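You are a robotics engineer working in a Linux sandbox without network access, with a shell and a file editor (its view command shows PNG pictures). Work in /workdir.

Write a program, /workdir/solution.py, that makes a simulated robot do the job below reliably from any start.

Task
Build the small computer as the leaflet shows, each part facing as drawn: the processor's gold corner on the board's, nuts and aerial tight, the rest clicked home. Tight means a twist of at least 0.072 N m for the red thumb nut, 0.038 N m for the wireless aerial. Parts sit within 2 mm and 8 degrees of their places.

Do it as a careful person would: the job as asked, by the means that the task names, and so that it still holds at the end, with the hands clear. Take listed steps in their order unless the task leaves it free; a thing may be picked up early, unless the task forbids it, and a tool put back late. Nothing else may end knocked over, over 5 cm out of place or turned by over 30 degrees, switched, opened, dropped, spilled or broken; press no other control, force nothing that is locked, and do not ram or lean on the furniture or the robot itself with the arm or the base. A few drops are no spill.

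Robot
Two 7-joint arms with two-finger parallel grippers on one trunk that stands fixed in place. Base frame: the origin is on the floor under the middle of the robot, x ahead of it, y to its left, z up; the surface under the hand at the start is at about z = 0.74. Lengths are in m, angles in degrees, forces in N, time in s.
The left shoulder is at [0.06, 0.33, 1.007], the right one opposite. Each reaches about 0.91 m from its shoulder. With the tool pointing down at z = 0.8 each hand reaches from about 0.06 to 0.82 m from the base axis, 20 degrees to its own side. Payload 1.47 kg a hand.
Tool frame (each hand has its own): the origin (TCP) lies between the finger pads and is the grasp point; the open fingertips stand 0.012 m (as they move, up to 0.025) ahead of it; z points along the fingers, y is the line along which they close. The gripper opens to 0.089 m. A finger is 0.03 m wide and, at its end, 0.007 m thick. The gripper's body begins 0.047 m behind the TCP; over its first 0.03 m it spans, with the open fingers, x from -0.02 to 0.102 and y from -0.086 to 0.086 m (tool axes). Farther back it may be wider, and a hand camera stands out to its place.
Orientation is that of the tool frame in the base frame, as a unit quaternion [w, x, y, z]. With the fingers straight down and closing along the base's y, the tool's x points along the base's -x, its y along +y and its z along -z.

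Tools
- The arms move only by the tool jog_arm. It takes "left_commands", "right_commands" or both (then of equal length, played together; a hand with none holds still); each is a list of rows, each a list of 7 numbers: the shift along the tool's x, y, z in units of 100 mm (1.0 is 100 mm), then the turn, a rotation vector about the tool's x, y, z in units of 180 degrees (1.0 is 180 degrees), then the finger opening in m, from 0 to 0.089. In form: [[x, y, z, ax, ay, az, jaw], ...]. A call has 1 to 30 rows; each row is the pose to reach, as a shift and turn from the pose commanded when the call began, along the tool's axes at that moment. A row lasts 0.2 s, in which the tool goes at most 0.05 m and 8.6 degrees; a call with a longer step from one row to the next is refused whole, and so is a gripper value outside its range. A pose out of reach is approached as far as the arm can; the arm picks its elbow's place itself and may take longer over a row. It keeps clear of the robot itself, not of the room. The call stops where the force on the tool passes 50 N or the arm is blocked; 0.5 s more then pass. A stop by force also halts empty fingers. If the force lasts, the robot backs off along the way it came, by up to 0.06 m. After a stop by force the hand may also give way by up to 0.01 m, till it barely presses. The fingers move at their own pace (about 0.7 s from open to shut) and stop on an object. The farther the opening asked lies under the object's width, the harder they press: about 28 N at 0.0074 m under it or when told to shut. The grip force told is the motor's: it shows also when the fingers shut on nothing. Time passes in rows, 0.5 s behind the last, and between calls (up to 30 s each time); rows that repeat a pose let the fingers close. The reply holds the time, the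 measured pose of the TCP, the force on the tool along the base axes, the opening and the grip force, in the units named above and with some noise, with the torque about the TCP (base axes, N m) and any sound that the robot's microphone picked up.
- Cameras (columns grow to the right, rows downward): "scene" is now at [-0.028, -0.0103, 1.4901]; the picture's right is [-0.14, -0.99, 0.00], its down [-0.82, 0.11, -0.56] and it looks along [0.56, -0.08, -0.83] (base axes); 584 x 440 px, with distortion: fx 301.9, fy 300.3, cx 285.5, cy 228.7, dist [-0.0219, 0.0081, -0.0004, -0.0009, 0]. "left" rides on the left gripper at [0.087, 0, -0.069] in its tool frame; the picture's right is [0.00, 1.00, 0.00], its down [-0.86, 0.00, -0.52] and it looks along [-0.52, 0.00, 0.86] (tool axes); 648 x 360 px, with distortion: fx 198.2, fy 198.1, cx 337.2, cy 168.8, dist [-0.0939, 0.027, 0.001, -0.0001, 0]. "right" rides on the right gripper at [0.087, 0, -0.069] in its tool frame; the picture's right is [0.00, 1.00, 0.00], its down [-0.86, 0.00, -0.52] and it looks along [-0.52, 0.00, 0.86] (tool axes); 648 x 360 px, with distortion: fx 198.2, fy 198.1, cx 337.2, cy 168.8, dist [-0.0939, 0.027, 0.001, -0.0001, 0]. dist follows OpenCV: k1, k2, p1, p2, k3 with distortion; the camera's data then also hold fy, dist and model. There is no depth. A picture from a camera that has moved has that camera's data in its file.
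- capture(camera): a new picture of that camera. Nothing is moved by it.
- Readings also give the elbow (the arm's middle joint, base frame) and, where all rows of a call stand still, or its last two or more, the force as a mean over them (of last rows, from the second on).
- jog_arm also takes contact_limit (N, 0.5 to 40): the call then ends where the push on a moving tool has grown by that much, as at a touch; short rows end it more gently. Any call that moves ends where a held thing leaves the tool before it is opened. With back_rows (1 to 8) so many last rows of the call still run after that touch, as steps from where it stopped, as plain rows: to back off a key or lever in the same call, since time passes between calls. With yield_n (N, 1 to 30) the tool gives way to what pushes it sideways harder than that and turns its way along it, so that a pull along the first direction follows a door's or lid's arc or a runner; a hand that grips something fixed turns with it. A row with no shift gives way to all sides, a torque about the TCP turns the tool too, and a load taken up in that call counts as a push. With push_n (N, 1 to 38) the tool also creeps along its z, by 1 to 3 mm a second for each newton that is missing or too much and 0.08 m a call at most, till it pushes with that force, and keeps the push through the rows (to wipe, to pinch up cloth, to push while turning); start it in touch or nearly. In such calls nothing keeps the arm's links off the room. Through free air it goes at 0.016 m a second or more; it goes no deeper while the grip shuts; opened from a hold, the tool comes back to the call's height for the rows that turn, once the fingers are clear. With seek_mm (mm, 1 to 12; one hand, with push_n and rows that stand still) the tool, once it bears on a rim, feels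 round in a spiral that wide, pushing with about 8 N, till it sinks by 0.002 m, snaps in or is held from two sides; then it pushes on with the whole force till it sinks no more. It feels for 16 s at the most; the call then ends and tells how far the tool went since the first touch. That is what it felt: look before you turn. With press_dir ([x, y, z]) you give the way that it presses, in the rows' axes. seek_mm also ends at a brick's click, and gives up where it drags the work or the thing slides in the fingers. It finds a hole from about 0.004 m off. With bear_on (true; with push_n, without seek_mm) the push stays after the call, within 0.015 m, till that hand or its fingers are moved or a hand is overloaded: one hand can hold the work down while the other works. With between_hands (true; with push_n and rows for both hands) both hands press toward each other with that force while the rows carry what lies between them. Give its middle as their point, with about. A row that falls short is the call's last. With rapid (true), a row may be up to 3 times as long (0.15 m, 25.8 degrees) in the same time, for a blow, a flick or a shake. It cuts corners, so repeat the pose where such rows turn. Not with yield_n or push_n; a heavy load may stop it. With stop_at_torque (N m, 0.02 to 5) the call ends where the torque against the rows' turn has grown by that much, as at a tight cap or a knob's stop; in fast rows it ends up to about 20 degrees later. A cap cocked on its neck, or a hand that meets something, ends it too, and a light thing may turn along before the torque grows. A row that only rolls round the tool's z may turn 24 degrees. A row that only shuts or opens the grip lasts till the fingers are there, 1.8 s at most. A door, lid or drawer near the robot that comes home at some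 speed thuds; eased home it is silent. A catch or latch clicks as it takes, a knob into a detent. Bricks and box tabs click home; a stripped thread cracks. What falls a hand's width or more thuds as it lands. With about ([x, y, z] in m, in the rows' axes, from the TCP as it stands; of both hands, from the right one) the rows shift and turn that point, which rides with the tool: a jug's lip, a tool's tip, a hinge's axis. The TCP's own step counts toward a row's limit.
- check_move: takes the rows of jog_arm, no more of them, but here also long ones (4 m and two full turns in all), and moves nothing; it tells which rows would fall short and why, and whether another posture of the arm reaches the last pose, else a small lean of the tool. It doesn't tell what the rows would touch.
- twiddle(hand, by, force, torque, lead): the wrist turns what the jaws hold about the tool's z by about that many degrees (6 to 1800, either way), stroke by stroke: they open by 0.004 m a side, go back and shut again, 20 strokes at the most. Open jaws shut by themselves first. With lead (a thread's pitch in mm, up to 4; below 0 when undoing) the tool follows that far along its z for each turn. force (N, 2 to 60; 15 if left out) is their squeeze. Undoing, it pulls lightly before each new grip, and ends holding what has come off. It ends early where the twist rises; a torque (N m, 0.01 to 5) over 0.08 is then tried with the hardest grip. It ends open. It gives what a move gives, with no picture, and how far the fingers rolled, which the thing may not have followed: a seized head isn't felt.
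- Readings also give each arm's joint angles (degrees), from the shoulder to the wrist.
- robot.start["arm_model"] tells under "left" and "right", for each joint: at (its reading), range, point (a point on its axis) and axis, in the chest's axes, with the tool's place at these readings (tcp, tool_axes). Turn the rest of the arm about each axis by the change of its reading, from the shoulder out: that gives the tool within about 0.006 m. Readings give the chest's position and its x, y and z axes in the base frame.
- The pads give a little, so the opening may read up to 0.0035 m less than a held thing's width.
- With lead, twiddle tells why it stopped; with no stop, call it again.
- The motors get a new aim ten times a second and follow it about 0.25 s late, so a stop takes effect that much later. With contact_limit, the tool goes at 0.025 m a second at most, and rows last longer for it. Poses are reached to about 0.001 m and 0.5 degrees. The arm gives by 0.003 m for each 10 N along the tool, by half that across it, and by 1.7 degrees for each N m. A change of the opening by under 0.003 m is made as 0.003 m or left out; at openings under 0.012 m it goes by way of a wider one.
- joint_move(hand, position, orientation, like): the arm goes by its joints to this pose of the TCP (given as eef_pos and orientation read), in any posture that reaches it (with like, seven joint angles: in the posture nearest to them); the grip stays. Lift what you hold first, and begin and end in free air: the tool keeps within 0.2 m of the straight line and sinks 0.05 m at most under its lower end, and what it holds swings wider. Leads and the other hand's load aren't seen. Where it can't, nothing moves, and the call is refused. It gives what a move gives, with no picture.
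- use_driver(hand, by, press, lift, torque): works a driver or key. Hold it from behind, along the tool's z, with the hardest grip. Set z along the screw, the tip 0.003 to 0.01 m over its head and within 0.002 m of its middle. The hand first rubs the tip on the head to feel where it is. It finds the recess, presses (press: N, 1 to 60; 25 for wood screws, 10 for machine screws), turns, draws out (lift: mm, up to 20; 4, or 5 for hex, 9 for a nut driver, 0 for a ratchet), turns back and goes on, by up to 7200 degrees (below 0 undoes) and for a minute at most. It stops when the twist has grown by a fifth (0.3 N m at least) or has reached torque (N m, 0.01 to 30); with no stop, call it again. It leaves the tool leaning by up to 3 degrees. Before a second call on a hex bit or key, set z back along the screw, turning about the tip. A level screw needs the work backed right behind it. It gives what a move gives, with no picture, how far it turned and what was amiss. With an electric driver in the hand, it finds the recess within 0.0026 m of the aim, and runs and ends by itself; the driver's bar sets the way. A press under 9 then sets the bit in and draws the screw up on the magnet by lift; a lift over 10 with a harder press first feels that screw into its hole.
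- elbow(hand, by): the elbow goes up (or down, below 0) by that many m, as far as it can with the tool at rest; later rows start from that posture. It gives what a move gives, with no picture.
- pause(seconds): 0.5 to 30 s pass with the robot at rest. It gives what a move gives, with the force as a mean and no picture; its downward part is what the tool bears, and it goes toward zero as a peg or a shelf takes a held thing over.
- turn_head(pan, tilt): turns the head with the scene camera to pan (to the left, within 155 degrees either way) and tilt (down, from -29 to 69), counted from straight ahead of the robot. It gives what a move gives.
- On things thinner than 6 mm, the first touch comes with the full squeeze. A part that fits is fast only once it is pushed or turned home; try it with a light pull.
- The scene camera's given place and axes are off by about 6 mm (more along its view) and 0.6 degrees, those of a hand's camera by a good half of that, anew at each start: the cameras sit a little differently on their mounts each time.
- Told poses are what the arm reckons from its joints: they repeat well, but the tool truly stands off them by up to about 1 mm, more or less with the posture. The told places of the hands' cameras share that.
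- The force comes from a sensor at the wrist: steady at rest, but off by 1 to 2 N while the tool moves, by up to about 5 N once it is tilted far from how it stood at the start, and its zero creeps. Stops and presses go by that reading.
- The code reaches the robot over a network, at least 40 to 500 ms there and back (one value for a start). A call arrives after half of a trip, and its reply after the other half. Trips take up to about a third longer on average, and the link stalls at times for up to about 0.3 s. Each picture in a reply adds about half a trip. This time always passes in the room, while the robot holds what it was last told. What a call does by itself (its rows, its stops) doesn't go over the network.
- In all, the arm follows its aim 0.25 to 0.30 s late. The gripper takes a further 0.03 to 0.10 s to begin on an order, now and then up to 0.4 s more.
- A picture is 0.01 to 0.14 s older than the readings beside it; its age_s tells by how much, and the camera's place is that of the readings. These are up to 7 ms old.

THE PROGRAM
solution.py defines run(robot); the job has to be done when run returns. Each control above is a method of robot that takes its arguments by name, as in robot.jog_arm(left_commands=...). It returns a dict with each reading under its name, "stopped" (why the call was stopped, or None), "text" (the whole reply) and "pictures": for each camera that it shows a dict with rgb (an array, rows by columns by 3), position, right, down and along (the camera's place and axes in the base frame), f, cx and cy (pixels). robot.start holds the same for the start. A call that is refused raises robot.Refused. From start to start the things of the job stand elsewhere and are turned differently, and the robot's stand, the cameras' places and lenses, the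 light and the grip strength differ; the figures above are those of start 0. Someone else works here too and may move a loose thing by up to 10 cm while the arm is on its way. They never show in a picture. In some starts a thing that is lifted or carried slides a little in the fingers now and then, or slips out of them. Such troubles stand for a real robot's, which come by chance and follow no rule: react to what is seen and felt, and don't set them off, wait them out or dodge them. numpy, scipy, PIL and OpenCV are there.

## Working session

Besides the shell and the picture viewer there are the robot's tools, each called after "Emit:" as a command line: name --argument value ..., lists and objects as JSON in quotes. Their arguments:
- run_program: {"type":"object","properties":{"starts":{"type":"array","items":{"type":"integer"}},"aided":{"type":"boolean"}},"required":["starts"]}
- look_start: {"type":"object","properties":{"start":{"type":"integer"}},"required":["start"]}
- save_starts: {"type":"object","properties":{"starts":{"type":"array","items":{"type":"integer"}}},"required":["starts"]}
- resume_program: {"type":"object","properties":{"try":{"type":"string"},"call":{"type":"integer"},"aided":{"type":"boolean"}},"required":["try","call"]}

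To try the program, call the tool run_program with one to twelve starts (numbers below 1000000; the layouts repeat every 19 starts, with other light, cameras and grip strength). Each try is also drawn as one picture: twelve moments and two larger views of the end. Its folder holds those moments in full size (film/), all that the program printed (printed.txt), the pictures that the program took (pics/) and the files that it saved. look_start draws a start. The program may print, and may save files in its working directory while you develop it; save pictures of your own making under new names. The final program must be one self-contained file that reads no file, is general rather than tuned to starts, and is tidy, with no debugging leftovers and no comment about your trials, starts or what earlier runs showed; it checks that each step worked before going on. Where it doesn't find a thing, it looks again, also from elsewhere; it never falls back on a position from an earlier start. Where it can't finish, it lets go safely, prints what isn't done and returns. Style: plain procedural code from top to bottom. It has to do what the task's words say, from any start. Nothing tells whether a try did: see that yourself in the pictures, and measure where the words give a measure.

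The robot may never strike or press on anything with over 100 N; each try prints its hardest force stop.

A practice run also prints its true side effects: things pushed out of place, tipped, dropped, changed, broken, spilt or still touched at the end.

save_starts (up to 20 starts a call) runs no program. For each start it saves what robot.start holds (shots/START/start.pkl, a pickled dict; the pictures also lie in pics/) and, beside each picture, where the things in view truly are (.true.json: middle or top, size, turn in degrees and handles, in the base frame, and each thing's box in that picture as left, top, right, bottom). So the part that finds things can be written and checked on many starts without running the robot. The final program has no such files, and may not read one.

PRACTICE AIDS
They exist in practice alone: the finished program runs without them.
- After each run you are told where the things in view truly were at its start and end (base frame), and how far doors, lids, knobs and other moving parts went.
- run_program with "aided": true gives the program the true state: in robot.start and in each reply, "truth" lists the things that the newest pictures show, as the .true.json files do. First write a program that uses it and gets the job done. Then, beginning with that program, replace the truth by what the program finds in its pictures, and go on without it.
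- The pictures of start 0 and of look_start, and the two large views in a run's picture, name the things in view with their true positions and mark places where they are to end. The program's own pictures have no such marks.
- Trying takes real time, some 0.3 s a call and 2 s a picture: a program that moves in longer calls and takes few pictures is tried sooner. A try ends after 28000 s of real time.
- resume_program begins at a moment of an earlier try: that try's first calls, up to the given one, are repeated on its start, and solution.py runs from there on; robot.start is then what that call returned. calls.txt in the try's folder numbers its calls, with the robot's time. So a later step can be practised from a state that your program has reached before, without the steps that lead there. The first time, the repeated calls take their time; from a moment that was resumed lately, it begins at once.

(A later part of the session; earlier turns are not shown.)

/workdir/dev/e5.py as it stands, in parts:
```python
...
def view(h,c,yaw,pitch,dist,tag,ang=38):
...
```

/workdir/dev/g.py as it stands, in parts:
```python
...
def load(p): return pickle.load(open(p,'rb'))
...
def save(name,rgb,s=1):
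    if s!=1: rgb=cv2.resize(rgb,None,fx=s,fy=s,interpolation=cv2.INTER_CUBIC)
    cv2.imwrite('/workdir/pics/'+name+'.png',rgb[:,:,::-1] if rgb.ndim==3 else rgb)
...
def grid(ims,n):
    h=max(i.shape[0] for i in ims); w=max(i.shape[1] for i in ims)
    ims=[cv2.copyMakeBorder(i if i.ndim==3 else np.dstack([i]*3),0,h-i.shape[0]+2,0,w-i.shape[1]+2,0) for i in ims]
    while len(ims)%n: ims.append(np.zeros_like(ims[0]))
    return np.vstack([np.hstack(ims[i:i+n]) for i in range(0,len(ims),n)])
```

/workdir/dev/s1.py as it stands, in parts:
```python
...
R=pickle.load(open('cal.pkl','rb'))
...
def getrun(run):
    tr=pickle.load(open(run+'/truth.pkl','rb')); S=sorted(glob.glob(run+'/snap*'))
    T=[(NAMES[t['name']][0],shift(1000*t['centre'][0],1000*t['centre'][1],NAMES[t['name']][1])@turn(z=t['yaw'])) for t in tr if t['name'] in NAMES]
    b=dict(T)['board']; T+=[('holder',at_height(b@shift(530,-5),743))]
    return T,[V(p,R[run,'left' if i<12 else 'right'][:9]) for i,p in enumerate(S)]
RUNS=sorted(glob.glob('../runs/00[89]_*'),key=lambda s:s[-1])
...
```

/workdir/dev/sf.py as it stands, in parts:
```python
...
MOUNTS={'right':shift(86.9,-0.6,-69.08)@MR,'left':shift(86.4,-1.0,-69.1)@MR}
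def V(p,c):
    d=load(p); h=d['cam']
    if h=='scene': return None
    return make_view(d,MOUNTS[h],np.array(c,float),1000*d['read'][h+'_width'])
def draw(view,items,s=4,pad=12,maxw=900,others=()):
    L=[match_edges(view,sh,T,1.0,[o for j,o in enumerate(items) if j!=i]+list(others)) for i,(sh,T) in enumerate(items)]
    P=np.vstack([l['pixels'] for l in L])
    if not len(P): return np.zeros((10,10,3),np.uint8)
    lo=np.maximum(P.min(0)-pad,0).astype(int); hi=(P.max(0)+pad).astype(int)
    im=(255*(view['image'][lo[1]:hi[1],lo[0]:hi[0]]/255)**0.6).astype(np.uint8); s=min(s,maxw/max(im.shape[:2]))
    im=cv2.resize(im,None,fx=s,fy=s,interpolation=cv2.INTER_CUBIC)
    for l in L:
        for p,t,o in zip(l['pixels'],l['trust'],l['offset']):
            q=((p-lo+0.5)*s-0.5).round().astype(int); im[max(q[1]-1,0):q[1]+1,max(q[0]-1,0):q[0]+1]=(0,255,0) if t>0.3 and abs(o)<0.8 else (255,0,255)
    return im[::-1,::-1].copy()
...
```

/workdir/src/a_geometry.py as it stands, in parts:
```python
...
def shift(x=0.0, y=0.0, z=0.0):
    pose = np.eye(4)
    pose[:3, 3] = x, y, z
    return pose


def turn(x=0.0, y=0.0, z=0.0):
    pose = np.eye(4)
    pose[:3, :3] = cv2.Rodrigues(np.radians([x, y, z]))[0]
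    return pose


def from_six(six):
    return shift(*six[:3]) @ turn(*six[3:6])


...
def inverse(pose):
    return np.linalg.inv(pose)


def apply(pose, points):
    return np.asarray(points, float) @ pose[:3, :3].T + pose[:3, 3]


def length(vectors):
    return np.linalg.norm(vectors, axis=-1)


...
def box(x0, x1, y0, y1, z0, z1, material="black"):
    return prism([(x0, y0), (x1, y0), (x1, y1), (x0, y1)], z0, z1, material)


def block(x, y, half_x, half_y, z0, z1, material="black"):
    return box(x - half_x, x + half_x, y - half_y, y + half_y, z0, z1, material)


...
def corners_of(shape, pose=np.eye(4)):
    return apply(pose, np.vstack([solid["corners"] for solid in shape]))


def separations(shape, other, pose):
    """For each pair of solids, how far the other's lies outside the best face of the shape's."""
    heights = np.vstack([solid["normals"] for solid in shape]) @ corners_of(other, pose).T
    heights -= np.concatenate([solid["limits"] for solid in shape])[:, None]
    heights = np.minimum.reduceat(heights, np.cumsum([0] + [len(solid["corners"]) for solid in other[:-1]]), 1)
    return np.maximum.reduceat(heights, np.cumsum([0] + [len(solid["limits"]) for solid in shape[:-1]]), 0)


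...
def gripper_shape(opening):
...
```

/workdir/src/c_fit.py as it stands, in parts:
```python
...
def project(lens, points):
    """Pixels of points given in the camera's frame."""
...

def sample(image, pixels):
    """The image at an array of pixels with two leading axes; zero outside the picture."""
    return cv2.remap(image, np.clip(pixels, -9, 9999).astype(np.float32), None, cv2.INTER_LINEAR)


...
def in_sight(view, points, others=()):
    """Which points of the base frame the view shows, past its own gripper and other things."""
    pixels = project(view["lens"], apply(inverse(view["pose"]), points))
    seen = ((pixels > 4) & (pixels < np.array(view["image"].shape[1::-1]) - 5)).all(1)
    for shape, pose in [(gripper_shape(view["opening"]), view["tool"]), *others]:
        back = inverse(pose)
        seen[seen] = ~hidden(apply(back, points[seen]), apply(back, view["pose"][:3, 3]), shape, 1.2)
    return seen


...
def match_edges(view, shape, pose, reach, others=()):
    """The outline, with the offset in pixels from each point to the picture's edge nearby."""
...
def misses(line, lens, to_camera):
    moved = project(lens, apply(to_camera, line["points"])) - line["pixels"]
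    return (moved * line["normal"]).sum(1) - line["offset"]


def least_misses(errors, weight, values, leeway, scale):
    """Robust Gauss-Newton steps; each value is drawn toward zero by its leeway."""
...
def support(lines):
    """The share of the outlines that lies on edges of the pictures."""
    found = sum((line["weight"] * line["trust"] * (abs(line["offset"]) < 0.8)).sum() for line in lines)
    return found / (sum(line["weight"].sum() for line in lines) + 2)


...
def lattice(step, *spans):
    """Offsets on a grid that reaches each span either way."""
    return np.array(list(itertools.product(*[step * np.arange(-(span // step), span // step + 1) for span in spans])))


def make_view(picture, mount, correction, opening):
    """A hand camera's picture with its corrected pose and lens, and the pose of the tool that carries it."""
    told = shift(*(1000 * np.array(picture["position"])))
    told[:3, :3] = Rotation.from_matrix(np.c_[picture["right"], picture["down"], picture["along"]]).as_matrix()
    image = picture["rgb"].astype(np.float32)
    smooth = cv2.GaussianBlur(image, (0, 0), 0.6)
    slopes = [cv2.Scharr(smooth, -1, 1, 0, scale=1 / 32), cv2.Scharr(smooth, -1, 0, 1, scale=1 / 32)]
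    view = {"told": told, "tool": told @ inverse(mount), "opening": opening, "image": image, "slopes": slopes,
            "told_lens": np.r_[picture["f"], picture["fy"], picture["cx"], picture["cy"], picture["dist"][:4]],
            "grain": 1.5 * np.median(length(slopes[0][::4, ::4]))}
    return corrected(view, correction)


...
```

View /workdir/pics/a.png

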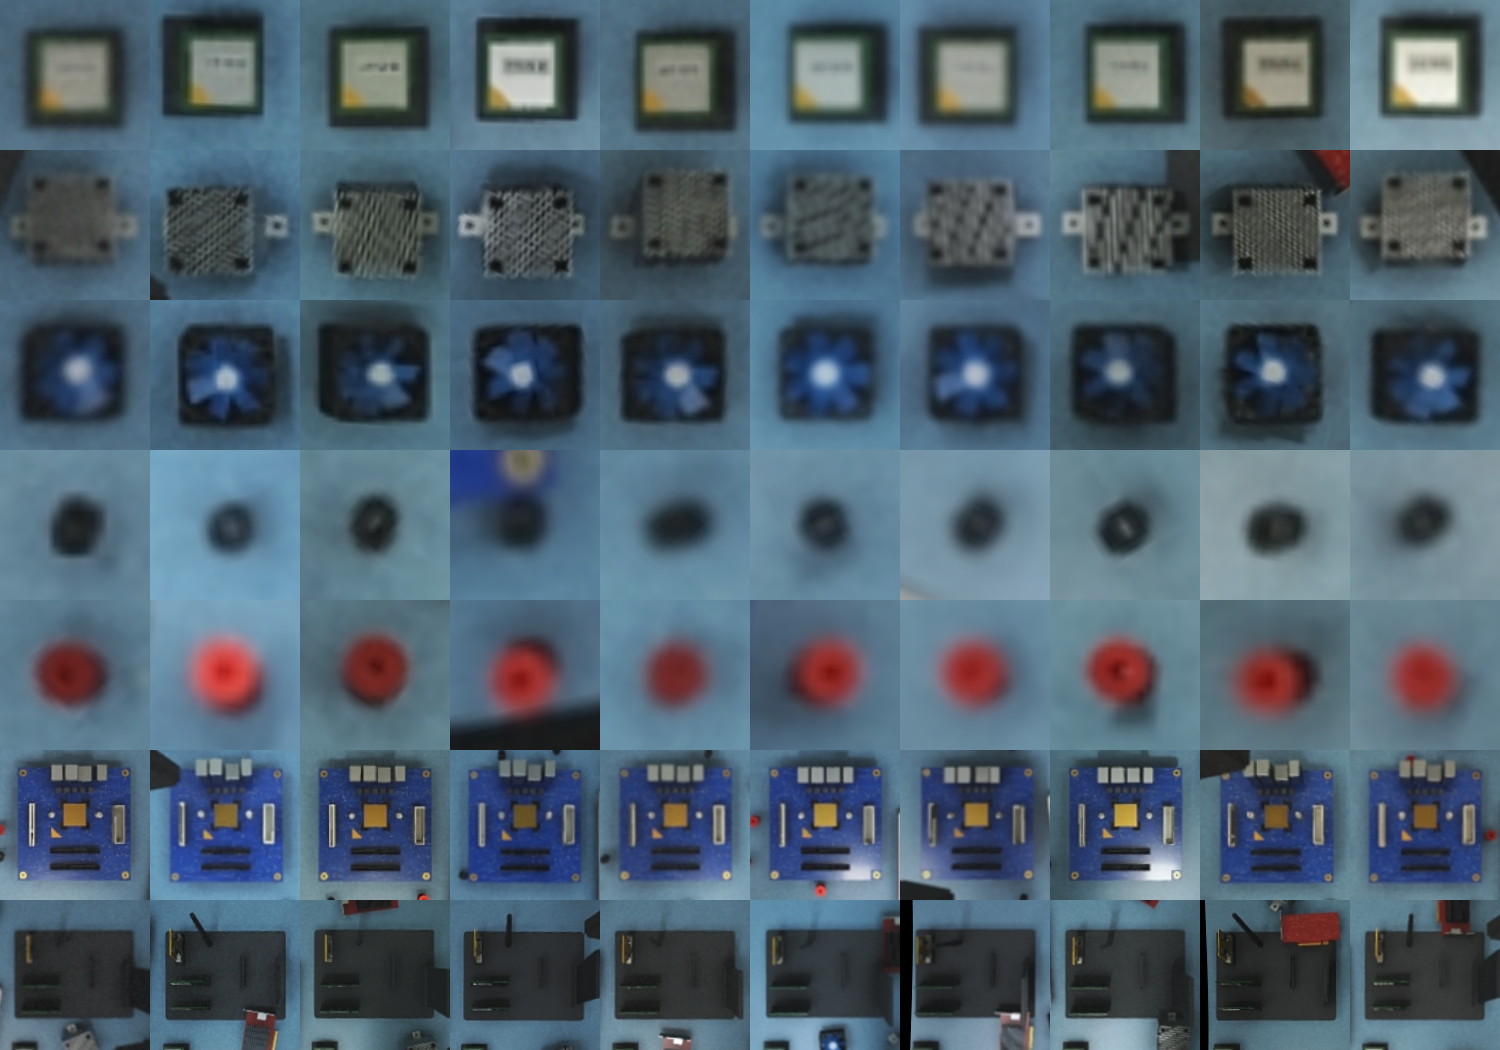

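```bash
cd /workdir; cat > src/d_find.py <<'E'


# ---------------------------------------------------------------- finding things by their colours

TABLE_COLOUR = np.array([88.0, 120.0, 137.0])

# Each material's brightness, redness and blueness as tints() gives them, and the spread of each.
COLOURS = {"table": (4.8, -0.22, 0.12, 0.4, 0.07, 0.06), "black": (3.7, 0, 0.02, 0.35, 0.09, 0.09),
           "white": (5.15, 0, 0, 0.3, 0.05, 0.06), "metal": (4.6, -0.03, 0, 0.25, 0.06, 0.06),
           "red": (4.3, 0.8, 0, 0.5, 0.3, 0.1), "gold": (4.8, 0.25, -0.45, 0.45, 0.12, 0.18),
           "blue": (4.35, -0.2, 0.55, 0.45, 0.13, 0.2), "green": (3.8, -0.3, -0.22, 0.45, 0.13, 0.1)}
MATERIALS = list(COLOURS)


def tints(rgb):
    level = rgb.mean(-1)
    return np.stack([np.log(level + 10), *[(rgb[..., k] - rgb[..., 1]) / (level + 25) for k in (0, 2)]], -1)


def material_shares(rgb):
    """For each material, an image of how likely each pixel is to show it."""
    tint = tints(rgb)
    odds = [(1 + (((tint - np.float32(colour[:3])) / np.float32(colour[3:])) ** 2).sum(-1) / 6) ** -4
            for colour in COLOURS.values()]
    return dict(zip(MATERIALS, odds / sum(odds)))


def first_hits(shape, eye, rays):
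    """Where each ray from the eye first meets the shape, as a multiple of the ray, and the material there."""
    depth, material = np.full(len(rays), np.inf), np.full(len(rays), "table")
    for solid in shape:
        start, slope = solid["normals"] @ eye - solid["limits"], rays @ solid["normals"].T + 1e-9
        enter = np.where(slope < 0, -start / slope, 0).max(1)
        hit = enter < np.minimum(np.where(slope > 0, -start / slope, np.inf).min(1), depth)
        depth[hit], material[hit] = enter[hit], solid["material"]
    return depth, material


def pixels_of(view, points):
    return project(view["lens"], apply(inverse(view["pose"]), points))
E
cd dev; cat > s2.py <<'E'
from s1 import *
from collections import defaultdict
ST=defaultdict(list)
def gain(vs):
    P=lattice(10,200,500,0)+[480,0,740]
    return TABLE_COLOUR/np.median(np.vstack([sample(v['image'],pixels_of(v,P[in_sight(v,P)])[None])[0] for v in vs]),0)
for run in RUNS:
    T,vs=getrun(run)
    for o in (0,12):
        g=gain(vs[o:o+4])
        for v in vs[o:o+10]:
            P=lattice(10,150,500,0)+[450,0,740]; P=P[in_sight(v,P,[(SHAPES[k],t) for k,t in T])]; ST['table'].append(tints(sample(v['image'],pixels_of(v,P)[None])[0]*g))
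            for k,t in T:
                sh=SHAPES[k]; c=corners_of(sh); eye=apply(inverse(t),v['pose'][:3,3])
                if eye[2]<0.5*length(eye): continue
                Q=np.random.uniform(c.min(0),c.max(0),(300,3)); d,m=first_hits(sh,eye,Q-eye); ok=np.isfinite(d); P=apply(t,eye+(Q-eye)[ok]*d[ok,None]); m=m[ok]
                ok=in_sight(v,P,[(SHAPES[a],b) for a,b in T if b is not t])
                if not ok.any(): continue
                f=tints(sample(v['image'],pixels_of(v,P[ok])[None])[0]*g)
                for a in set(m[ok]): ST[a+' '+k].append(f[m[ok]==a])
for k in sorted(ST):
    a=np.vstack(ST[k]); print('%-20s'%k,len(a),*np.percentile(a,[10,50,90],axis=0).T)
E
python3 s2.py
```

```text
black board          1497 [3.6  3.83 4.16] [-0.12 -0.05  0.01] [-0.01  0.13  0.35]
black fan            5513 [3.59 3.84 4.26] [-0.22 -0.11 -0.03] [0.01 0.1  0.31]
black frame          2154 [3.54 3.74 4.22] [-0.05 -0.02  0.01] [-0.03 -0.01  0.02]
black heat sink      695 [3.56 4.03 4.53] [-0.09 -0.05 -0.02] [-0.05 -0.03  0.01]
black holder         20838 [3.74 4.02 4.19] [-0.06 -0.04 -0.01] [-0.02  0.    0.02]
black memory         28576 [3.48 3.66 4.15] [-0.18 -0.09 -0.03] [-0.13 -0.07 -0.02]
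black power module   7043 [3.78 4.1  4.55] [-0.02  0.03  0.13] [-0.35 -0.11 -0.03]
black spacer         95762 [3.52 3.83 4.36] [-0.18 -0.09 -0.02] [-0.01  0.04  0.1 ]
blue board           13576 [4.11 4.41 4.68] [-0.23 -0.17 -0.09] [0.22 0.49 0.62]
blue fan             2471 [3.9  4.33 4.78] [-0.31 -0.24 -0.15] [0.19 0.34 0.43]
gold board           1236 [4.4  4.59 4.98] [0.04 0.2  0.27] [-0.51 -0.43 -0.1 ]
gold frame           139 [4.3  4.54 5.03] [0.02 0.12 0.2 ] [-0.47 -0.33 -0.12]
gold power module    18626 [4.22 4.4  4.64] [0.1  0.19 0.24] [-0.59 -0.49 -0.3 ]
gold processor       1714 [4.71 4.94 5.13] [0.   0.11 0.24] [-0.55 -0.33 -0.16]
green memory         21384 [3.6  3.89 4.16] [-0.25 -0.16 -0.08] [-0.17 -0.11 -0.05]
green processor      8029 [3.89 4.24 4.79] [-0.28 -0.17 -0.08] [-0.23 -0.14 -0.04]
metal board          1491 [3.84 4.08 4.42] [-0.15 -0.08 -0.04] [0.   0.19 0.37]
metal frame          259 [4.5 4.8 5.1] [-0.06 -0.04 -0.01] [-0.04 -0.03 -0.01]
metal heat sink      10208 [3.98 4.4  4.7 ] [-0.13 -0.06 -0.02] [-0.06 -0.02  0.07]
metal nut            4507 [3.72 4.17 4.65] [0.74 0.99 1.31] [-0.09 -0.05 -0.01]
red frame            599 [4.5  4.78 5.07] [0.24 0.5  0.85] [-0.07 -0.05 -0.03]
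red nut              86653 [3.76 4.29 4.83] [0.13 0.64 0.99] [-0.06 -0.01  0.07]
table                148823 [4.49 4.82 5.04] [-0.26 -0.23 -0.14] [0.07 0.12 0.15]
white board          2793 [4.13 4.71 5.07] [-0.07 -0.03  0.01] [-0.11 -0.04  0.1 ]
white fan            336 [4.87 5.15 5.28] [-0.14 -0.08 -0.04] [0.02 0.08 0.16]
white frame          42603 [5.02 5.2  5.34] [-0.05 -0.03  0.01] [-0.04 -0.03 -0.01]
white heat sink      615 [4.16 4.67 5.11] [-0.1  -0.06 -0.02] [-0.05 -0.02  0.02]
white memory         6632 [4.09 4.46 4.79] [-0.08 -0.04 -0.01] [-0.07 -0.05 -0.03]
white power module   4007 [4.17 4.59 4.9 ] [-0.02  0.01  0.06] [-0.19 -0.12 -0.08]
white processor      22545 [4.69 5.   5.32] [-0.08 -0.03  0.01] [-0.13 -0.08 -0.05]
```

```bash
cd /workdir; cat > src/d_find.py <<'E'


# ---------------------------------------------------------------- finding things by their colours

TABLE_COLOUR = np.array([88.0, 120.0, 137.0])
CELL = 2.5

# Each material's brightness, redness and blueness, and the spread of each.
COLOURS = {"table": (4.8, -0.21, 0.12, 0.33, 0.055, 0.045), "black": (3.75, -0.05, 0.01, 0.3, 0.07, 0.08),
           "white": (5.15, -0.03, -0.04, 0.3, 0.05, 0.06), "metal": (4.5, -0.05, -0.02, 0.28, 0.055, 0.06),
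           "red": (4.35, 0.7, -0.02, 0.5, 0.3, 0.08), "gold": (4.7, 0.2, -0.45, 0.4, 0.1, 0.15),
           "blue": (4.4, -0.19, 0.45, 0.45, 0.09, 0.15), "green": (3.95, -0.24, -0.16, 0.35, 0.09, 0.06)}


def material_shares(rgb):
    """For each material, how well each colour of an array fits it, from 0 to 1."""
    level = rgb.mean(-1)
    tint = np.stack([np.log(level + 10), *[(rgb[..., k] - rgb[..., 1]) / (level + 25) for k in (0, 2)]], -1)
    odds = np.array([(1 + (((tint - np.float32(colour[:3])) / np.float32(colour[3:])) ** 2).sum(-1) / 6) ** -4
                     for colour in COLOURS.values()])
    return dict(zip(COLOURS, odds / odds.max(0)))


def colour_balance(views):
    """The gains that give the table its usual colour."""
    points = lattice(10, 200, 500, 0) + [480, 0, TABLE]
    colours = [sample(view["image"], pixels_of(view, points)[None])[0][in_sight(view, points)] for view in views]
    return TABLE_COLOUR / np.median(np.vstack(colours), 0)


def first_hits(shape, eye, rays):
    """Where each ray from the eye first meets the shape, as a multiple of the ray, and the material there."""
    depth, material = np.full(len(rays), np.inf), np.full(len(rays), "table")
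    for solid in shape:
        start, slope = solid["normals"] @ eye - solid["limits"], rays @ solid["normals"].T + 1e-9
        enter = np.where(slope < 0, -start / slope, 0).max(1)
        hit = enter < np.minimum(np.where(slope > 0, -start / slope, np.inf).min(1), depth)
        depth[hit], material[hit] = enter[hit], solid["material"]
    return depth, material


def material_weights(materials):
    """Weights that let a material count by the root of its share of the samples."""
    _, which, counts = np.unique(materials, return_inverse=True, return_counts=True)
    return counts[which] ** -0.5 / np.sqrt(counts).sum()


def likeness(shape, pose, views, others=()):
    """How well the colours in the views fit the shape at this pose, from 0 to 1."""
    corners = corners_of(shape)
    aims = np.random.default_rng(0).uniform(corners.min(0), corners.max(0), (900, 3))
    colours, materials = [], []
    for view in views:
        eye = apply(inverse(pose), view["pose"][:3, 3])
        depth, material = first_hits(shape, eye, aims - eye)
        points = apply(pose, eye + (aims - eye) * np.minimum(depth, 9)[:, None])
        seen = np.isfinite(depth) & in_sight(view, points, others)
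        colours.append(sample(view["image"], pixels_of(view, points)[None])[0][seen])
        materials.extend(material[seen])
    if len(materials) < 10:
        return 0.0
    shares = material_shares(np.vstack(colours))
    return material_weights(materials) @ [shares[name][k] for k, name in enumerate(materials)]


def clear_of_gripper(view):
    """An image that is 1 where the view looks past its own gripper."""
    mask = np.ones(view["image"].shape[:2], np.float32)
    for solid in gripper_shape(view["opening"])[2:] + [box(-22, 22, -90, 90, -90, -45)]:
        pixels = np.clip(pixels_of(view, apply(view["tool"], solid["corners"])), -2000, 2000)
        cv2.fillConvexPoly(mask, cv2.convexHull(pixels.astype(np.int32)), 0)
    return cv2.erode(mask, np.ones((5, 5)), borderValue=0)


def new_map(views, middle, span):
    """A map from above of the table round a point, made from the views."""
    axes = [middle[k] + CELL * np.arange(-(span[k] // CELL), span[k] // CELL + 1) for k in (0, 1)]
    sources = [(view, clear_of_gripper(view), material_shares(view["image"])) for view in views]
    return {"cells": np.stack(np.meshgrid(*axes, indexing="ij"), -1), "sources": sources, "layers": {}}


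def map_layer(chart, height):
    """The material shares of the map's cells at a height. Steep views count most."""
    if height not in chart["layers"]:
        points = np.dstack([chart["cells"], np.full(chart["cells"].shape[:2], height)])
        sums, total = dict.fromkeys(COLOURS, 0), 1e-7
        for view, clear, shares in chart["sources"]:
            pixels, rays = pixels_of(view, points), view["pose"][:3, 3] - points
            weight = sample(clear, pixels) * np.float32(np.maximum(rays[..., 2], 0) / length(rays)) ** 8
            sums = {name: sums[name] + weight * sample(shares[name], pixels) for name in sums}
            total = total + weight
        chart["layers"][height] = {name: sums[name] / total for name in sums}
    return chart["layers"][height]


def template_scores(chart, shape, pose):
    """How well the shape, seen from above with bare table round it, fits at each cell of the map."""
    half = int(abs(corners_of(shape, pose)[:, :2]).max() / CELL) + 4
    offsets = lattice(CELL, half * CELL, half * CELL, 0)
    eye = apply(inverse(pose), [0, 0, 1e5])
    depth, material = first_hits(shape, eye, apply(inverse(pose), offsets + [0, 0, TABLE]) - eye)
    inside = np.isfinite(depth).reshape(2 * half + 1, -1)
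    distance = cv2.distanceTransform(np.uint8(~inside), cv2.DIST_L2, 3).ravel()
    used = (distance == 0) | ((distance > 1.5) & (distance < 4))
    weights = np.zeros(len(used), np.float32)
    weights[used] = material_weights(material[used])
    heights = TABLE + np.round(np.sqrt((1 - np.minimum(depth, 1)) * (1e5 - TABLE) / 3)) ** 2 * 3
    return sum(cv2.filter2D(map_layer(chart, height)[name], -1,
                            (weights * (heights == height) * (material == name)).reshape(inside.shape),
                            borderType=cv2.BORDER_REPLICATE) for height, name in set(zip(heights[used], material[used])))


def spot(chart, shape, poses, count=1):
    """The best places in the map for the shape in one of the poses, best first, as (pose, score)."""
    scores = np.array([template_scores(chart, shape, pose) for pose in poses])
    best, found = scores.max(0), []
    for _ in range(count):
        cell = np.unravel_index(best.argmax(), best.shape)
        found.append((shift(*chart["cells"][cell]) @ poses[scores[:, cell[0], cell[1]].argmax()], best[cell]))
        best[length(chart["cells"] - chart["cells"][cell]) < 14] = 0
    return found
E
python3 - <<'E'
s=open('/workdir/src/c_fit.py').read()
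s=s.replace('''def sample(image''','''def pixels_of(view, points):
    return project(view["lens"], apply(inverse(view["pose"]), points))


def sample(image''')
s=s.replace('''pixels = project(view["lens"], apply(inverse(view["pose"]), points))''','pixels = pixels_of(view, points)')
i=s.index('def make_view')
s=s[:i]+'''def make_view(shot, camera):
    """A hand camera's picture in balanced colours, with its true pose and that of the tool that carries it."""
    picture = shot["picture"]
    image = np.float32(picture["rgb"] * camera["gains"])
    smooth = cv2.GaussianBlur(image, (0, 0), 0.6)
    slopes = [cv2.Scharr(smooth, -1, 1, 0, scale=1 / 32), cv2.Scharr(smooth, -1, 0, 1, scale=1 / 32)]
    return dict(shot, image=image, slopes=slopes, grain=1.5 * np.median(length(slopes[0][::4, ::4])),
                pose=shot["told"] @ camera["error"], tool=shot["told"] @ inverse(camera["mount"]),
                lens=np.r_[picture["f"], picture["fy"], picture["cx"] - 0.5, picture["cy"] - 0.5, picture["dist"][:4]])


def camera_error(shape, pose, views):
    """How a hand camera sits off its told place, from views of one thing, and that thing's pose.

    Each view may stray a little by itself too, as the arm does.
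    """
    leeway = np.r_[4, 4, 5, 0.4, 0.4, 0.4, 9, 9, 0.3, 0.2, 0.2, 3, [0.4, 0.4, 0.4, 0.1, 0.1, 0.1] * len(views)]
    values = np.zeros(len(leeway))

    def placed(values):
        return [dict(view, pose=view["tool"] @ from_six(stray) @ inverse(view["tool"]) @ view["told"] @ from_six(values))
                for view, stray in zip(views, values[12:].reshape(-1, 6))]

    def errors(values):
        return np.concatenate([misses(line, view["lens"], inverse(view["pose"]) @ pose @ from_six(values[6:]))
                               for line, view in zip(lines, placed(values))])
    for reach in (8, 6, 4, 2.5, 1.5, 1, 1):
        lines = [match_edges(view, shape, pose @ from_six(values[6:]), reach) for view in placed(values)]
        weight = np.concatenate([line["weight"] * line["trust"] for line in lines])
        values = least_misses(errors, weight, values, leeway, 0.4 * reach)
    return from_six(values), pose @ from_six(values[6:]), support(lines)
'''
open('/workdir/src/c_fit.py','w').write(s)
s=open('/workdir/dev/sf.py').read()
i=s.index('def V(p,c)'); j=s.index('def draw')
s=s[:i]+'''def V(p,c=None,gains=None):
    d=load(p); h=d['cam']
    if h=='scene': return None
    told=shift(*(1000*np.array(d["position"]))); told[:3,:3]=Rotation.from_matrix(np.c_[d["right"],d["down"],d["along"]]).as_matrix()
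    cam=d['camera'] if c is None else {'gains':np.ones(3) if gains is None else gains,'error':from_six(c),'mount':MOUNTS[h]}
    return dict(make_view({'picture':d,'told':told,'opening':1000*d['read'][h+'_width']},cam),d=d)
def corrected(v,c): return dict(v,pose=v['told']@from_six(c))
'''+s[j:]
open('/workdir/dev/sf.py','w').write(s)
E
cd dev; cat > s3.py <<'E'
from s1 import *
def yaws(base,step,period=360,a0=0): return [turn(z=a)@base for a in np.arange(a0,a0+period,step)]
GU=shift(z=744)@turn(y=-90)@shift(0,0,-35); GD=shift(z=753)@turn(y=90)@shift(0,0,-35)
REST={'frame':yaws(shift(z=752),5),'board':yaws(shift(z=766.6),6),'holder':yaws(shift(z=743),6),'leaflet':yaws(shift(z=743)@turn(x=61),3,48,-114),
'spacer':[shift(z=740)],'nut':[shift(z=740)],'processor':yaws(shift(z=754),15),'heat sink':yaws(shift(z=740),10,180),'fan':yaws(shift(z=740),10,90),'graphics card':yaws(GU,10)+yaws(GD,10)}
ims=[]
for run in RUNS:
    T,vs=getrun(run); S=sorted(glob.glob(run+'/snap*')); vv=[]
    for o,h in ((0,'left'),(12,'right')):
        g=colour_balance(vs[o:o+4]); vv+=[V(p,R[run,h][:6],g) for p in S[o:o+4]]
    t=time.time(); ch=new_map(vv,(520,0),(400,640)); out=''
    L=map_layer(ch,752.); col=dict(table=(0,120,140),black=(0,0,0),white=(255,255,255),metal=(128,128,128),red=(255,0,0),gold=(255,200,0),blue=(0,0,255),green=(0,200,0))
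    im=(sum(L[k][...,None]*col[k] for k in L)/(sum(L.values())[...,None]+1e-6)).astype(np.uint8)
    for k in REST:
        t=time.time(); F=spot(ch,SHAPES[k],REST[k],6 if k in('spacer','nut') else 1); out+=f' {k[:4]}'
        for n,(p,s) in enumerate(F):
            e=[length((p-q)[:2,3]) for a,q in T if a==k]; out+=' %.2f'%s+('(%.0f)'%min(e) if e else '')
            if n<4:
                for sol in SHAPES[k][:3]: cv2.polylines(im,[cv2.convexHull(((apply(p,sol['corners'])[:,:2]-ch['cells'][0,0])/CELL)[:,::-1].round().astype(np.int32))],True,(255,0,255))
    print(run[-1],out); ims.append(im[::-1,::-1])
save('a',grid(ims[:9],3))
E
time python3 s3.py
```

```text
0  fram 0.91(2) boar 0.78(0) hold 0.90(3) leaf 0.66 spac 0.92(1) 0.92(314) 0.91(2) 0.90(1) 0.80(584) 0.72(594) nut 0.90(2) 0.88(1) 0.88(1) 0.87(1) 0.66(129) 0.64(221) proc 0.74(0) heat 0.72(2) fan 0.74(3) grap 0.84
1  fram 0.88(0) boar 0.78(3) hold 0.88(0) leaf 0.68 spac 0.91(1) 0.90(3) 0.90(2) 0.85(2) 0.72(567) 0.69(563) nut 0.88(1) 0.85(2) 0.85(2) 0.84(3) 0.65(12) 0.64(893) proc 0.73(3) heat 0.72(5) fan 0.80(4) grap 0.63
2  fram 0.93(1) boar 0.78(0) hold 0.94(0) leaf 0.65 spac 0.93(1) 0.93(1) 0.92(2) 0.92(1) 0.78(404) 0.75(415) nut 0.87(3) 0.86(1) 0.86(2) 0.84(2) 0.67(466) 0.62(549) proc 0.69(0) heat 0.72(1) fan 0.78(2) grap 0.87
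3  fram 0.91(2) boar 0.77(0) hold 0.88(0) leaf 0.68 spac 0.94(1) 0.93(1) 0.92(0) 0.79(692) 0.71(689) 0.71(646) nut 0.88(3) 0.87(3) 0.83(1) 0.77(3) 0.65(49) 0.64(627) proc 0.70(2) heat 0.75(3) fan 0.79(1) grap 0.81
4  fram 0.91(1) boar 0.76(0) hold 0.83(0) leaf 0.69 spac 0.90(1) 0.89(1) 0.85(1) 0.78(2) 0.76(678) 0.74(697) nut 0.86(0) 0.86(2) 0.86(1) 0.86(2) 0.63(377) 0.62(165) proc 0.75(0) heat 0.71(3) fan 0.80(1) grap 0.79
5  fram 0.90(1) boar 0.79(0) hold 0.83(0) leaf 0.75 spac 0.88(1) 0.88(1) 0.87(1) 0.82(1) 0.76(429) 0.75(422) nut 0.88(2) 0.83(2) 0.82(1) 0.82(2) 0.68(701) 0.68(465) proc 0.75(0) heat 0.73(3) fan 0.75(1) grap 0.75
6  fram 0.91(0) boar 0.73(0) hold 0.90(0) leaf 0.70 spac 0.94(2) 0.88(1) 0.88(1) 0.86(1) 0.77(926) 0.75(940) nut 0.89(2) 0.86(2) 0.85(0) 0.80(4) 0.69(797) 0.68(285) proc 0.74(2) heat 0.77(3) fan 0.76(1) grap 0.72
7  fram 0.93(1) boar 0.78(0) hold 0.80(3) leaf 0.74 spac 0.93(2) 0.91(2) 0.90(1) 0.88(2) 0.88(516) 0.87(519) nut 0.89(2) 0.88(1) 0.86(2) 0.84(1) 0.70(658) 0.70(790) proc 0.75(0) heat 0.68(587) fan 0.80(4) grap 0.88
8  fram 0.93(0) boar 0.76(0) hold 0.82(0) leaf 0.68 spac 0.92(1) 0.92(2) 0.91(2) 0.90(2) 0.71(437) 0.70(439) nut 0.89(1) 0.88(0) 0.84(1) 0.83(4) 0.64(801) 0.64(572) proc 0.70(2) heat 0.74(2) fan 0.80(2) grap 0.71
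9  fram 0.92(0) boar 0.75(0) hold 0.81(0) leaf 0.70 spac 0.92(2) 0.91(2) 0.90(2) 0.89(1) 0.78(635) 0.75(647) nut 0.89(1) 0.76(3) 0.66(3) 0.64(840) 0.64(810) 0.64(477) proc 0.73(0) heat 0.74(1) fan 0.77(2) grap 0.82
real	4m11.949s
user	4m14.741s
sys	0m3.063s
```

View /workdir/pics/a.png

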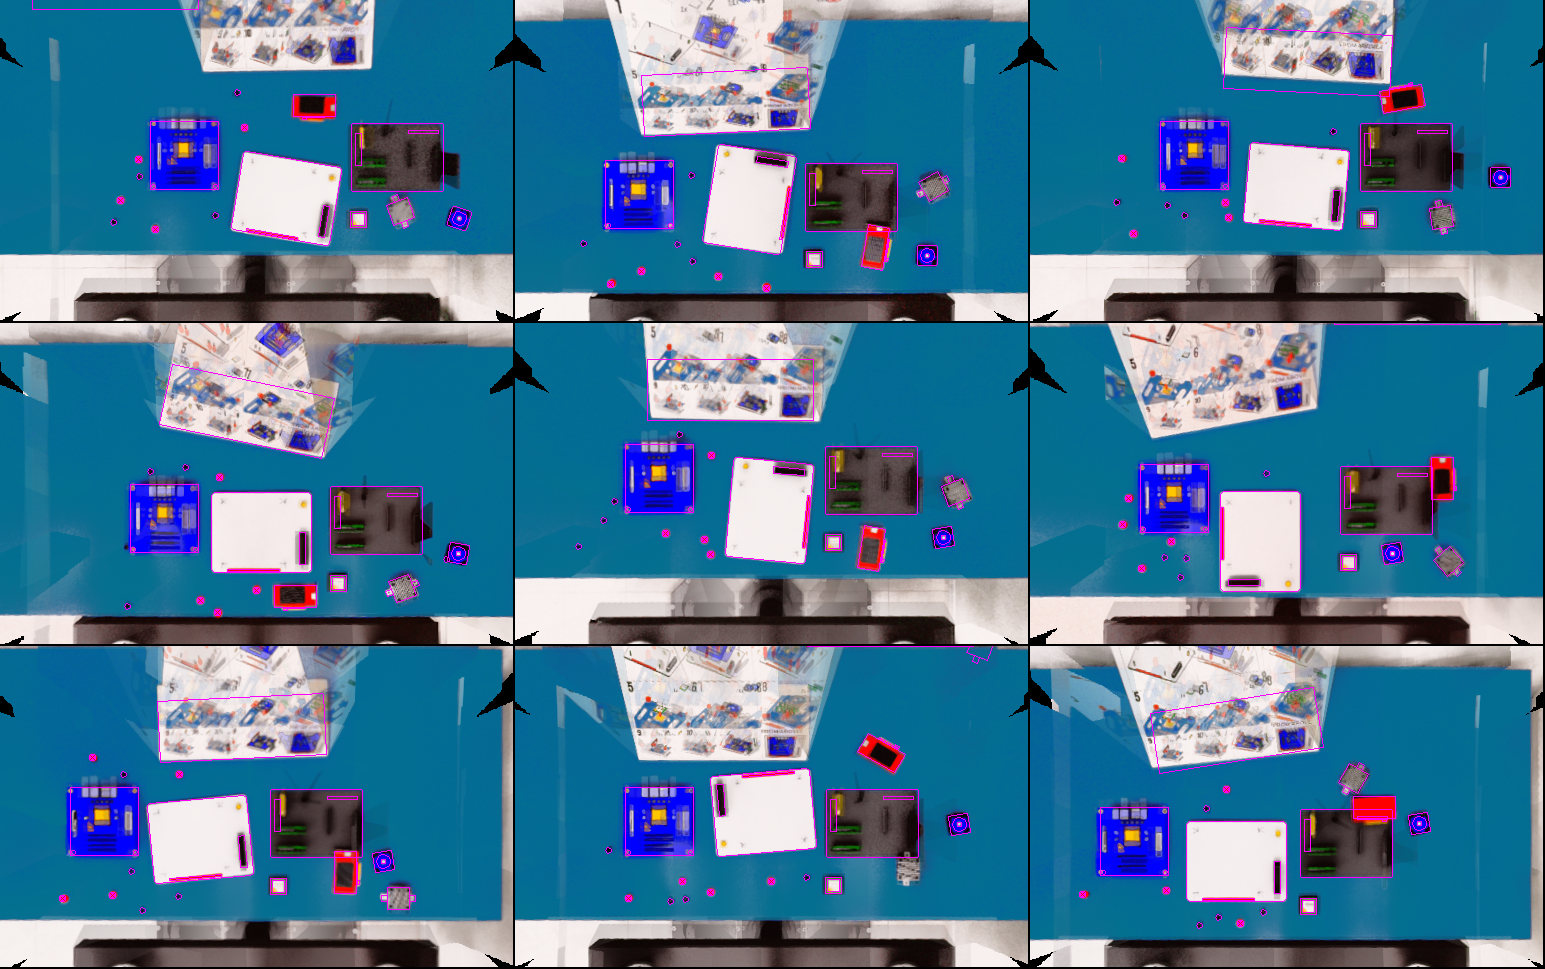

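```bash
cd /workdir; python3 - <<'E'
s=open('src/d_find.py').read()
s=s.replace("CELL = 2.5\n","")
i=s.index('def clear_of_gripper')
s=s[:i]+'''def clear_of_gripper(view):
    """An image that is 1 where the view looks past its own gripper."""
    mask = np.ones(view["image"].shape[:2], np.float32)
    for solid in gripper_shape(view["opening"])[2:]:
        pixels = np.clip(pixels_of(view, apply(view["tool"], solid["corners"])), -2000, 2000)
        cv2.fillConvexPoly(mask, cv2.convexHull(pixels.astype(np.int32)), 0)
    mask[int(pixels_of(view, apply(view["tool"], [22, 0, -38]))[1]):] = 0
    return cv2.erode(mask, np.ones((7, 7)), borderValue=0)


def new_chart(views, cell, middle=(490, 0), span=(350, 660)):
    """A chart from above of the table round a point, made from the views."""
    axes = [middle[k] + cell * np.arange(-(span[k] // cell), span[k] // cell + 1) for k in (0, 1)]
    sources = [(view, clear_of_gripper(view), material_shares(view["image"])) for view in views]
    chart = {"cell": cell, "cells": np.stack(np.meshgrid(*axes, indexing="ij"), -1), "sources": sources, "layers": {}}
    bare = cv2.morphologyEx(np.uint8(chart_layer(chart, TABLE)["table"] > 0.8), cv2.MORPH_OPEN, np.ones((5, 5)))
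    chart["on table"] = cv2.fillConvexPoly(bare, cv2.convexHull(cv2.findNonZero(bare)), 1) if bare.any() else bare
    return chart


def chart_layer(chart, height):
    """The material shares of the chart's cells at a height. Steep views count most."""
    if height not in chart["layers"]:
        points = np.dstack([chart["cells"], np.full(chart["cells"].shape[:2], height)])
        sums, total = dict.fromkeys(COLOURS, 0), np.float32(1e-5)
        for view, clear, shares in chart["sources"]:
            pixels, rays = pixels_of(view, points), view["pose"][:3, 3] - points
            weight = sample(clear, pixels) * np.float32(np.maximum(rays[..., 2], 0) / length(rays)) ** 8
            sums = {name: sums[name] + weight * sample(shares[name], pixels) for name in sums}
            total = total + weight
        chart["layers"][height] = {name: sums[name] / total for name in sums}
    return chart["layers"][height]


def template_scores(chart, shape, pose):
    """How well the shape, seen from above with bare table round it, fits at each cell of the chart."""
    cell = chart["cell"]
    half = int(abs(corners_of(shape, pose)[:, :2]).max() / cell) + 4
    eye = apply(inverse(pose), [0, 0, TABLE + 1e5])
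    ground = lattice(cell, half * cell, half * cell, 0) + [0, 0, TABLE]
    depth, material = (part.reshape(2 * half + 1, -1) for part in first_hits(shape, eye, apply(inverse(pose), ground) - eye))
    heights = TABLE + 3 * np.round(np.sqrt((1 - np.minimum(depth, 1)) * 1e5 / 3)) ** 2
    distance = cv2.distanceTransform(np.uint8(material == "table"), cv2.DIST_L2, 3)
    used = (distance == 0) | ((distance > 1.2) & (distance < 3.2))
    logs, weights = [], []
    for name in np.unique(material[used]):
        cells = used & (material == name)
        share = sum(cv2.filter2D(chart_layer(chart, height)[name], -1, np.float32(cells & (heights == height)),
                                 borderType=cv2.BORDER_REPLICATE) for height in np.unique(heights[cells]))
        logs.append(np.log(0.05 + 0.95 * share / int(cells.sum())))
        weights.append(int(cells.sum()) ** 0.4)
    return np.exp(sum(weight * log for weight, log in zip(weights, logs)) / sum(weights)) * chart["on table"]


def spot(chart, shape, poses, count=1):
    """The best places in the chart for the shape in one of the poses, best first, as (pose, score)."""
    scores = np.array([template_scores(chart, shape, pose) for pose in poses])
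    best, found = scores.max(0), []
    for _ in range(count):
        row, column = np.unravel_index(best.argmax(), best.shape)
        place = chart["cells"][row, column]
        found.append((shift(*place) @ poses[scores[:, row, column].argmax()], best[row, column]))
        best[length(chart["cells"] - place) < 14] = 0
    return found
'''
open('src/d_find.py','w').write(s)
s=open('src/a_geometry.py').read()
s=s.replace('''def separations(''','''def placed(shape, pose):
    """The shape's solids carried to a pose."""
    solids = []
    for solid in shape:
        normals, edges = solid["normals"] @ pose[:3, :3].T, solid["edges"] @ pose[:3, :3].T
        edges[:, :2] += pose[:3, 3]
        solids.append(dict(solid, edges=edges, normals=normals, limits=solid["limits"] + normals @ pose[:3, 3],
                           corners=apply(pose, solid["corners"]), middle=apply(pose, solid["middle"])))
    return solids


def separations(''')
open('src/a_geometry.py','w').write(s)
s=open('src/c_fit.py').read().replace('placed(values)','strayed(values)'); open('src/c_fit.py','w').write(s)
E
cd dev; cat > s3.py <<'E'
from s1 import *
def yaws(base,step,period=360,a0=0): return [turn(z=a)@base for a in np.arange(a0,a0+period,step)]
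GU=shift(z=744)@turn(y=-90)@shift(0,0,-35); GD=shift(z=753)@turn(y=90)@shift(0,0,-35)
REST={'frame':yaws(shift(z=752),6),'board':yaws(shift(z=766.6),6),'holder':yaws(shift(z=743),6),'leaflet':yaws(shift(z=743),3,60,-120),
'spacer':[shift(z=740)],'nut':[shift(z=740)],'processor':yaws(shift(z=754),15),'heat sink':yaws(shift(z=740),10,180),'fan':yaws(shift(z=740),10,90),'graphics card':yaws(GU,10)+yaws(GD,10)}
SH=dict(SHAPES); SH['leaflet']=[box(-207,207,0,24,0,3,'white'),box(-225,225,24,50,20,30,'white')]
SH['holder']=SHAPES['holder']+placed([block(0,0,34,5,0,20,'green')],shift(-65,-64,3))+placed([block(0,0,34,5,0,20,'green')],shift(-65,-18,3))+[block(-87,48,4,23,0,25,'gold')]
ims=[]
for run in RUNS:
    T,vs=getrun(run); S=sorted(glob.glob(run+'/snap*')); vv=[]
    for o,h in ((0,'left'),(12,'right')):
        g=colour_balance(vs[o:o+4]); vv+=[V(p,R[run,h][:6],g) for p in S[o:o+4]]
    t=time.time(); ch=new_chart(vv,3); co=new_chart(vv,6); out=''
    L=chart_layer(ch,752.); col=dict(table=(0,120,140),black=(0,0,0),white=(255,255,255),metal=(128,128,128),red=(255,0,0),gold=(255,200,0),blue=(0,0,255),green=(0,200,0))
    im=(sum(L[k][...,None]*col[k] for k in L)/(sum(L.values())[...,None]+1e-6)*(0.5+0.5*ch['on table'][...,None])).astype(np.uint8)
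    for k in REST:
        F=spot(co if k in('frame','board','holder','leaflet') else ch,SH[k],REST[k],6 if k in('spacer','nut') else 1); out+=f' {k[:4]}'
        for n,(p,s) in enumerate(F):
            e=[length((p-q)[:2,3]) for a,q in T if a==k]; out+=' %.0f'%(100*s)+('(%.0f)'%min(e) if e and min(e)>5 else '')
            if n<4:
                for sol in SH[k][:3]: cv2.polylines(im,[cv2.convexHull(((apply(p,sol['corners'])[:,:2]-ch['cells'][0,0])/3)[:,::-1].round().astype(np.int32))],True,(255,0,255))
    f=dict(T)['fan']; v=min(vv,key=lambda v:length((v['pose']-f)[:3,3])); a=np.radians(np.arange(0,360,4)); P=np.stack([np.c_[r*np.cos(a),r*np.sin(a),0*a+11] for r in (15,17,19)])
    c=sample(v['image'],pixels_of(v,apply(f,P))).mean(0); z=((c[:,2]-c[:,0])*np.exp(7j*a)).mean()
    print(run[-1],out,'blade %.1f %.1f'%(np.degrees(np.angle(z))/7,abs(z)),'%.0fs'%(time.time()-t)); ims.append(im[::-1,::-1])
save('a',grid(ims[:9],3))
E
export OMP_NUM_THREADS=1 OPENBLAS_NUM_THREADS=1; time python3 s3.py
```

```text
0  fram 85 boar 80 hold 83 leaf 68 spac 92 91(312) 90 89 80(584) 74(593) nut 67 66 65 65 62(126) 60(226) proc 77 heat 70 fan 72 grap 84 blade 2.4 2.2 9s
1  fram 93 boar 82 hold 81 leaf 67 spac 90 90 88 82 73(565) 70(564) nut 66 64(12) 63(12) 63(12) 62(10) 61(10) proc 78 heat 72 fan 80 grap 60 blade 1.5 5.8 8s
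2  fram 92 boar 78 hold 83 leaf 66 spac 93 92 91 89 81(404) 76(415) nut 65 64 64 63 61(547) 60(462) proc 73 heat 70 fan 79 grap 87 blade 7.1 3.2 9s
3  fram 94 boar 77 hold 79 leaf 66 spac 93 91 90 79(690) 72(689) 72(605) nut 65 64(9) 63 62 60(45) 60(11) proc 73 heat 75 fan 80 grap 75 blade 2.5 2.7 8s
4  fram 91 boar 80 hold 81 leaf 67 spac 93 88 86 78 77(698) 76(678) nut 66 65 64 64 57(385) 56(371) proc 78 heat 65 fan 80 grap 78 blade 0.7 4.2 8s
5  fram 96 boar 81 hold 79 leaf 67 spac 89 86 85 80 68(376) 66(240) nut 66 64(9) 63 62 60(688) 59(10) proc 81 heat 68 fan 72 grap 76 blade 1.2 5.5 9s
6  fram 89 boar 71 hold 84 leaf 67 spac 93 88 88 86 70(503) 70(501) nut 67 65 65(9) 64(12) 64(9) 61(11) proc 78 heat 78 fan 74 grap 70 blade 1.5 5.1 8s
7  fram 89 boar 83 hold 79 leaf 67 spac 92 90 90 86 79(384) 74(379) nut 66 66 64 63 61(395) 61(405) proc 80 heat 64 fan 81 grap 85 blade 1.3 2.7 8s
8  fram 94 boar 74(6) hold 77 leaf 67 spac 91 90 89 89 72(434) 71(229) nut 67 65 64(10) 64(9) 63(10) 60(10) proc 76 heat 72 fan 79 grap 69 blade 0.9 6.5 9s
9  fram 94 boar 78 hold 77 leaf 67 spac 91 89 88 87 78(634) 77(646) nut 66 60(10) 60(12) 58(493) 58(9) 57(473) proc 78 heat 71 fan 77 grap 84 blade 1.2 4.9 8s
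real	1m29.436s
user	1m29.583s
sys	0m1.524s
```

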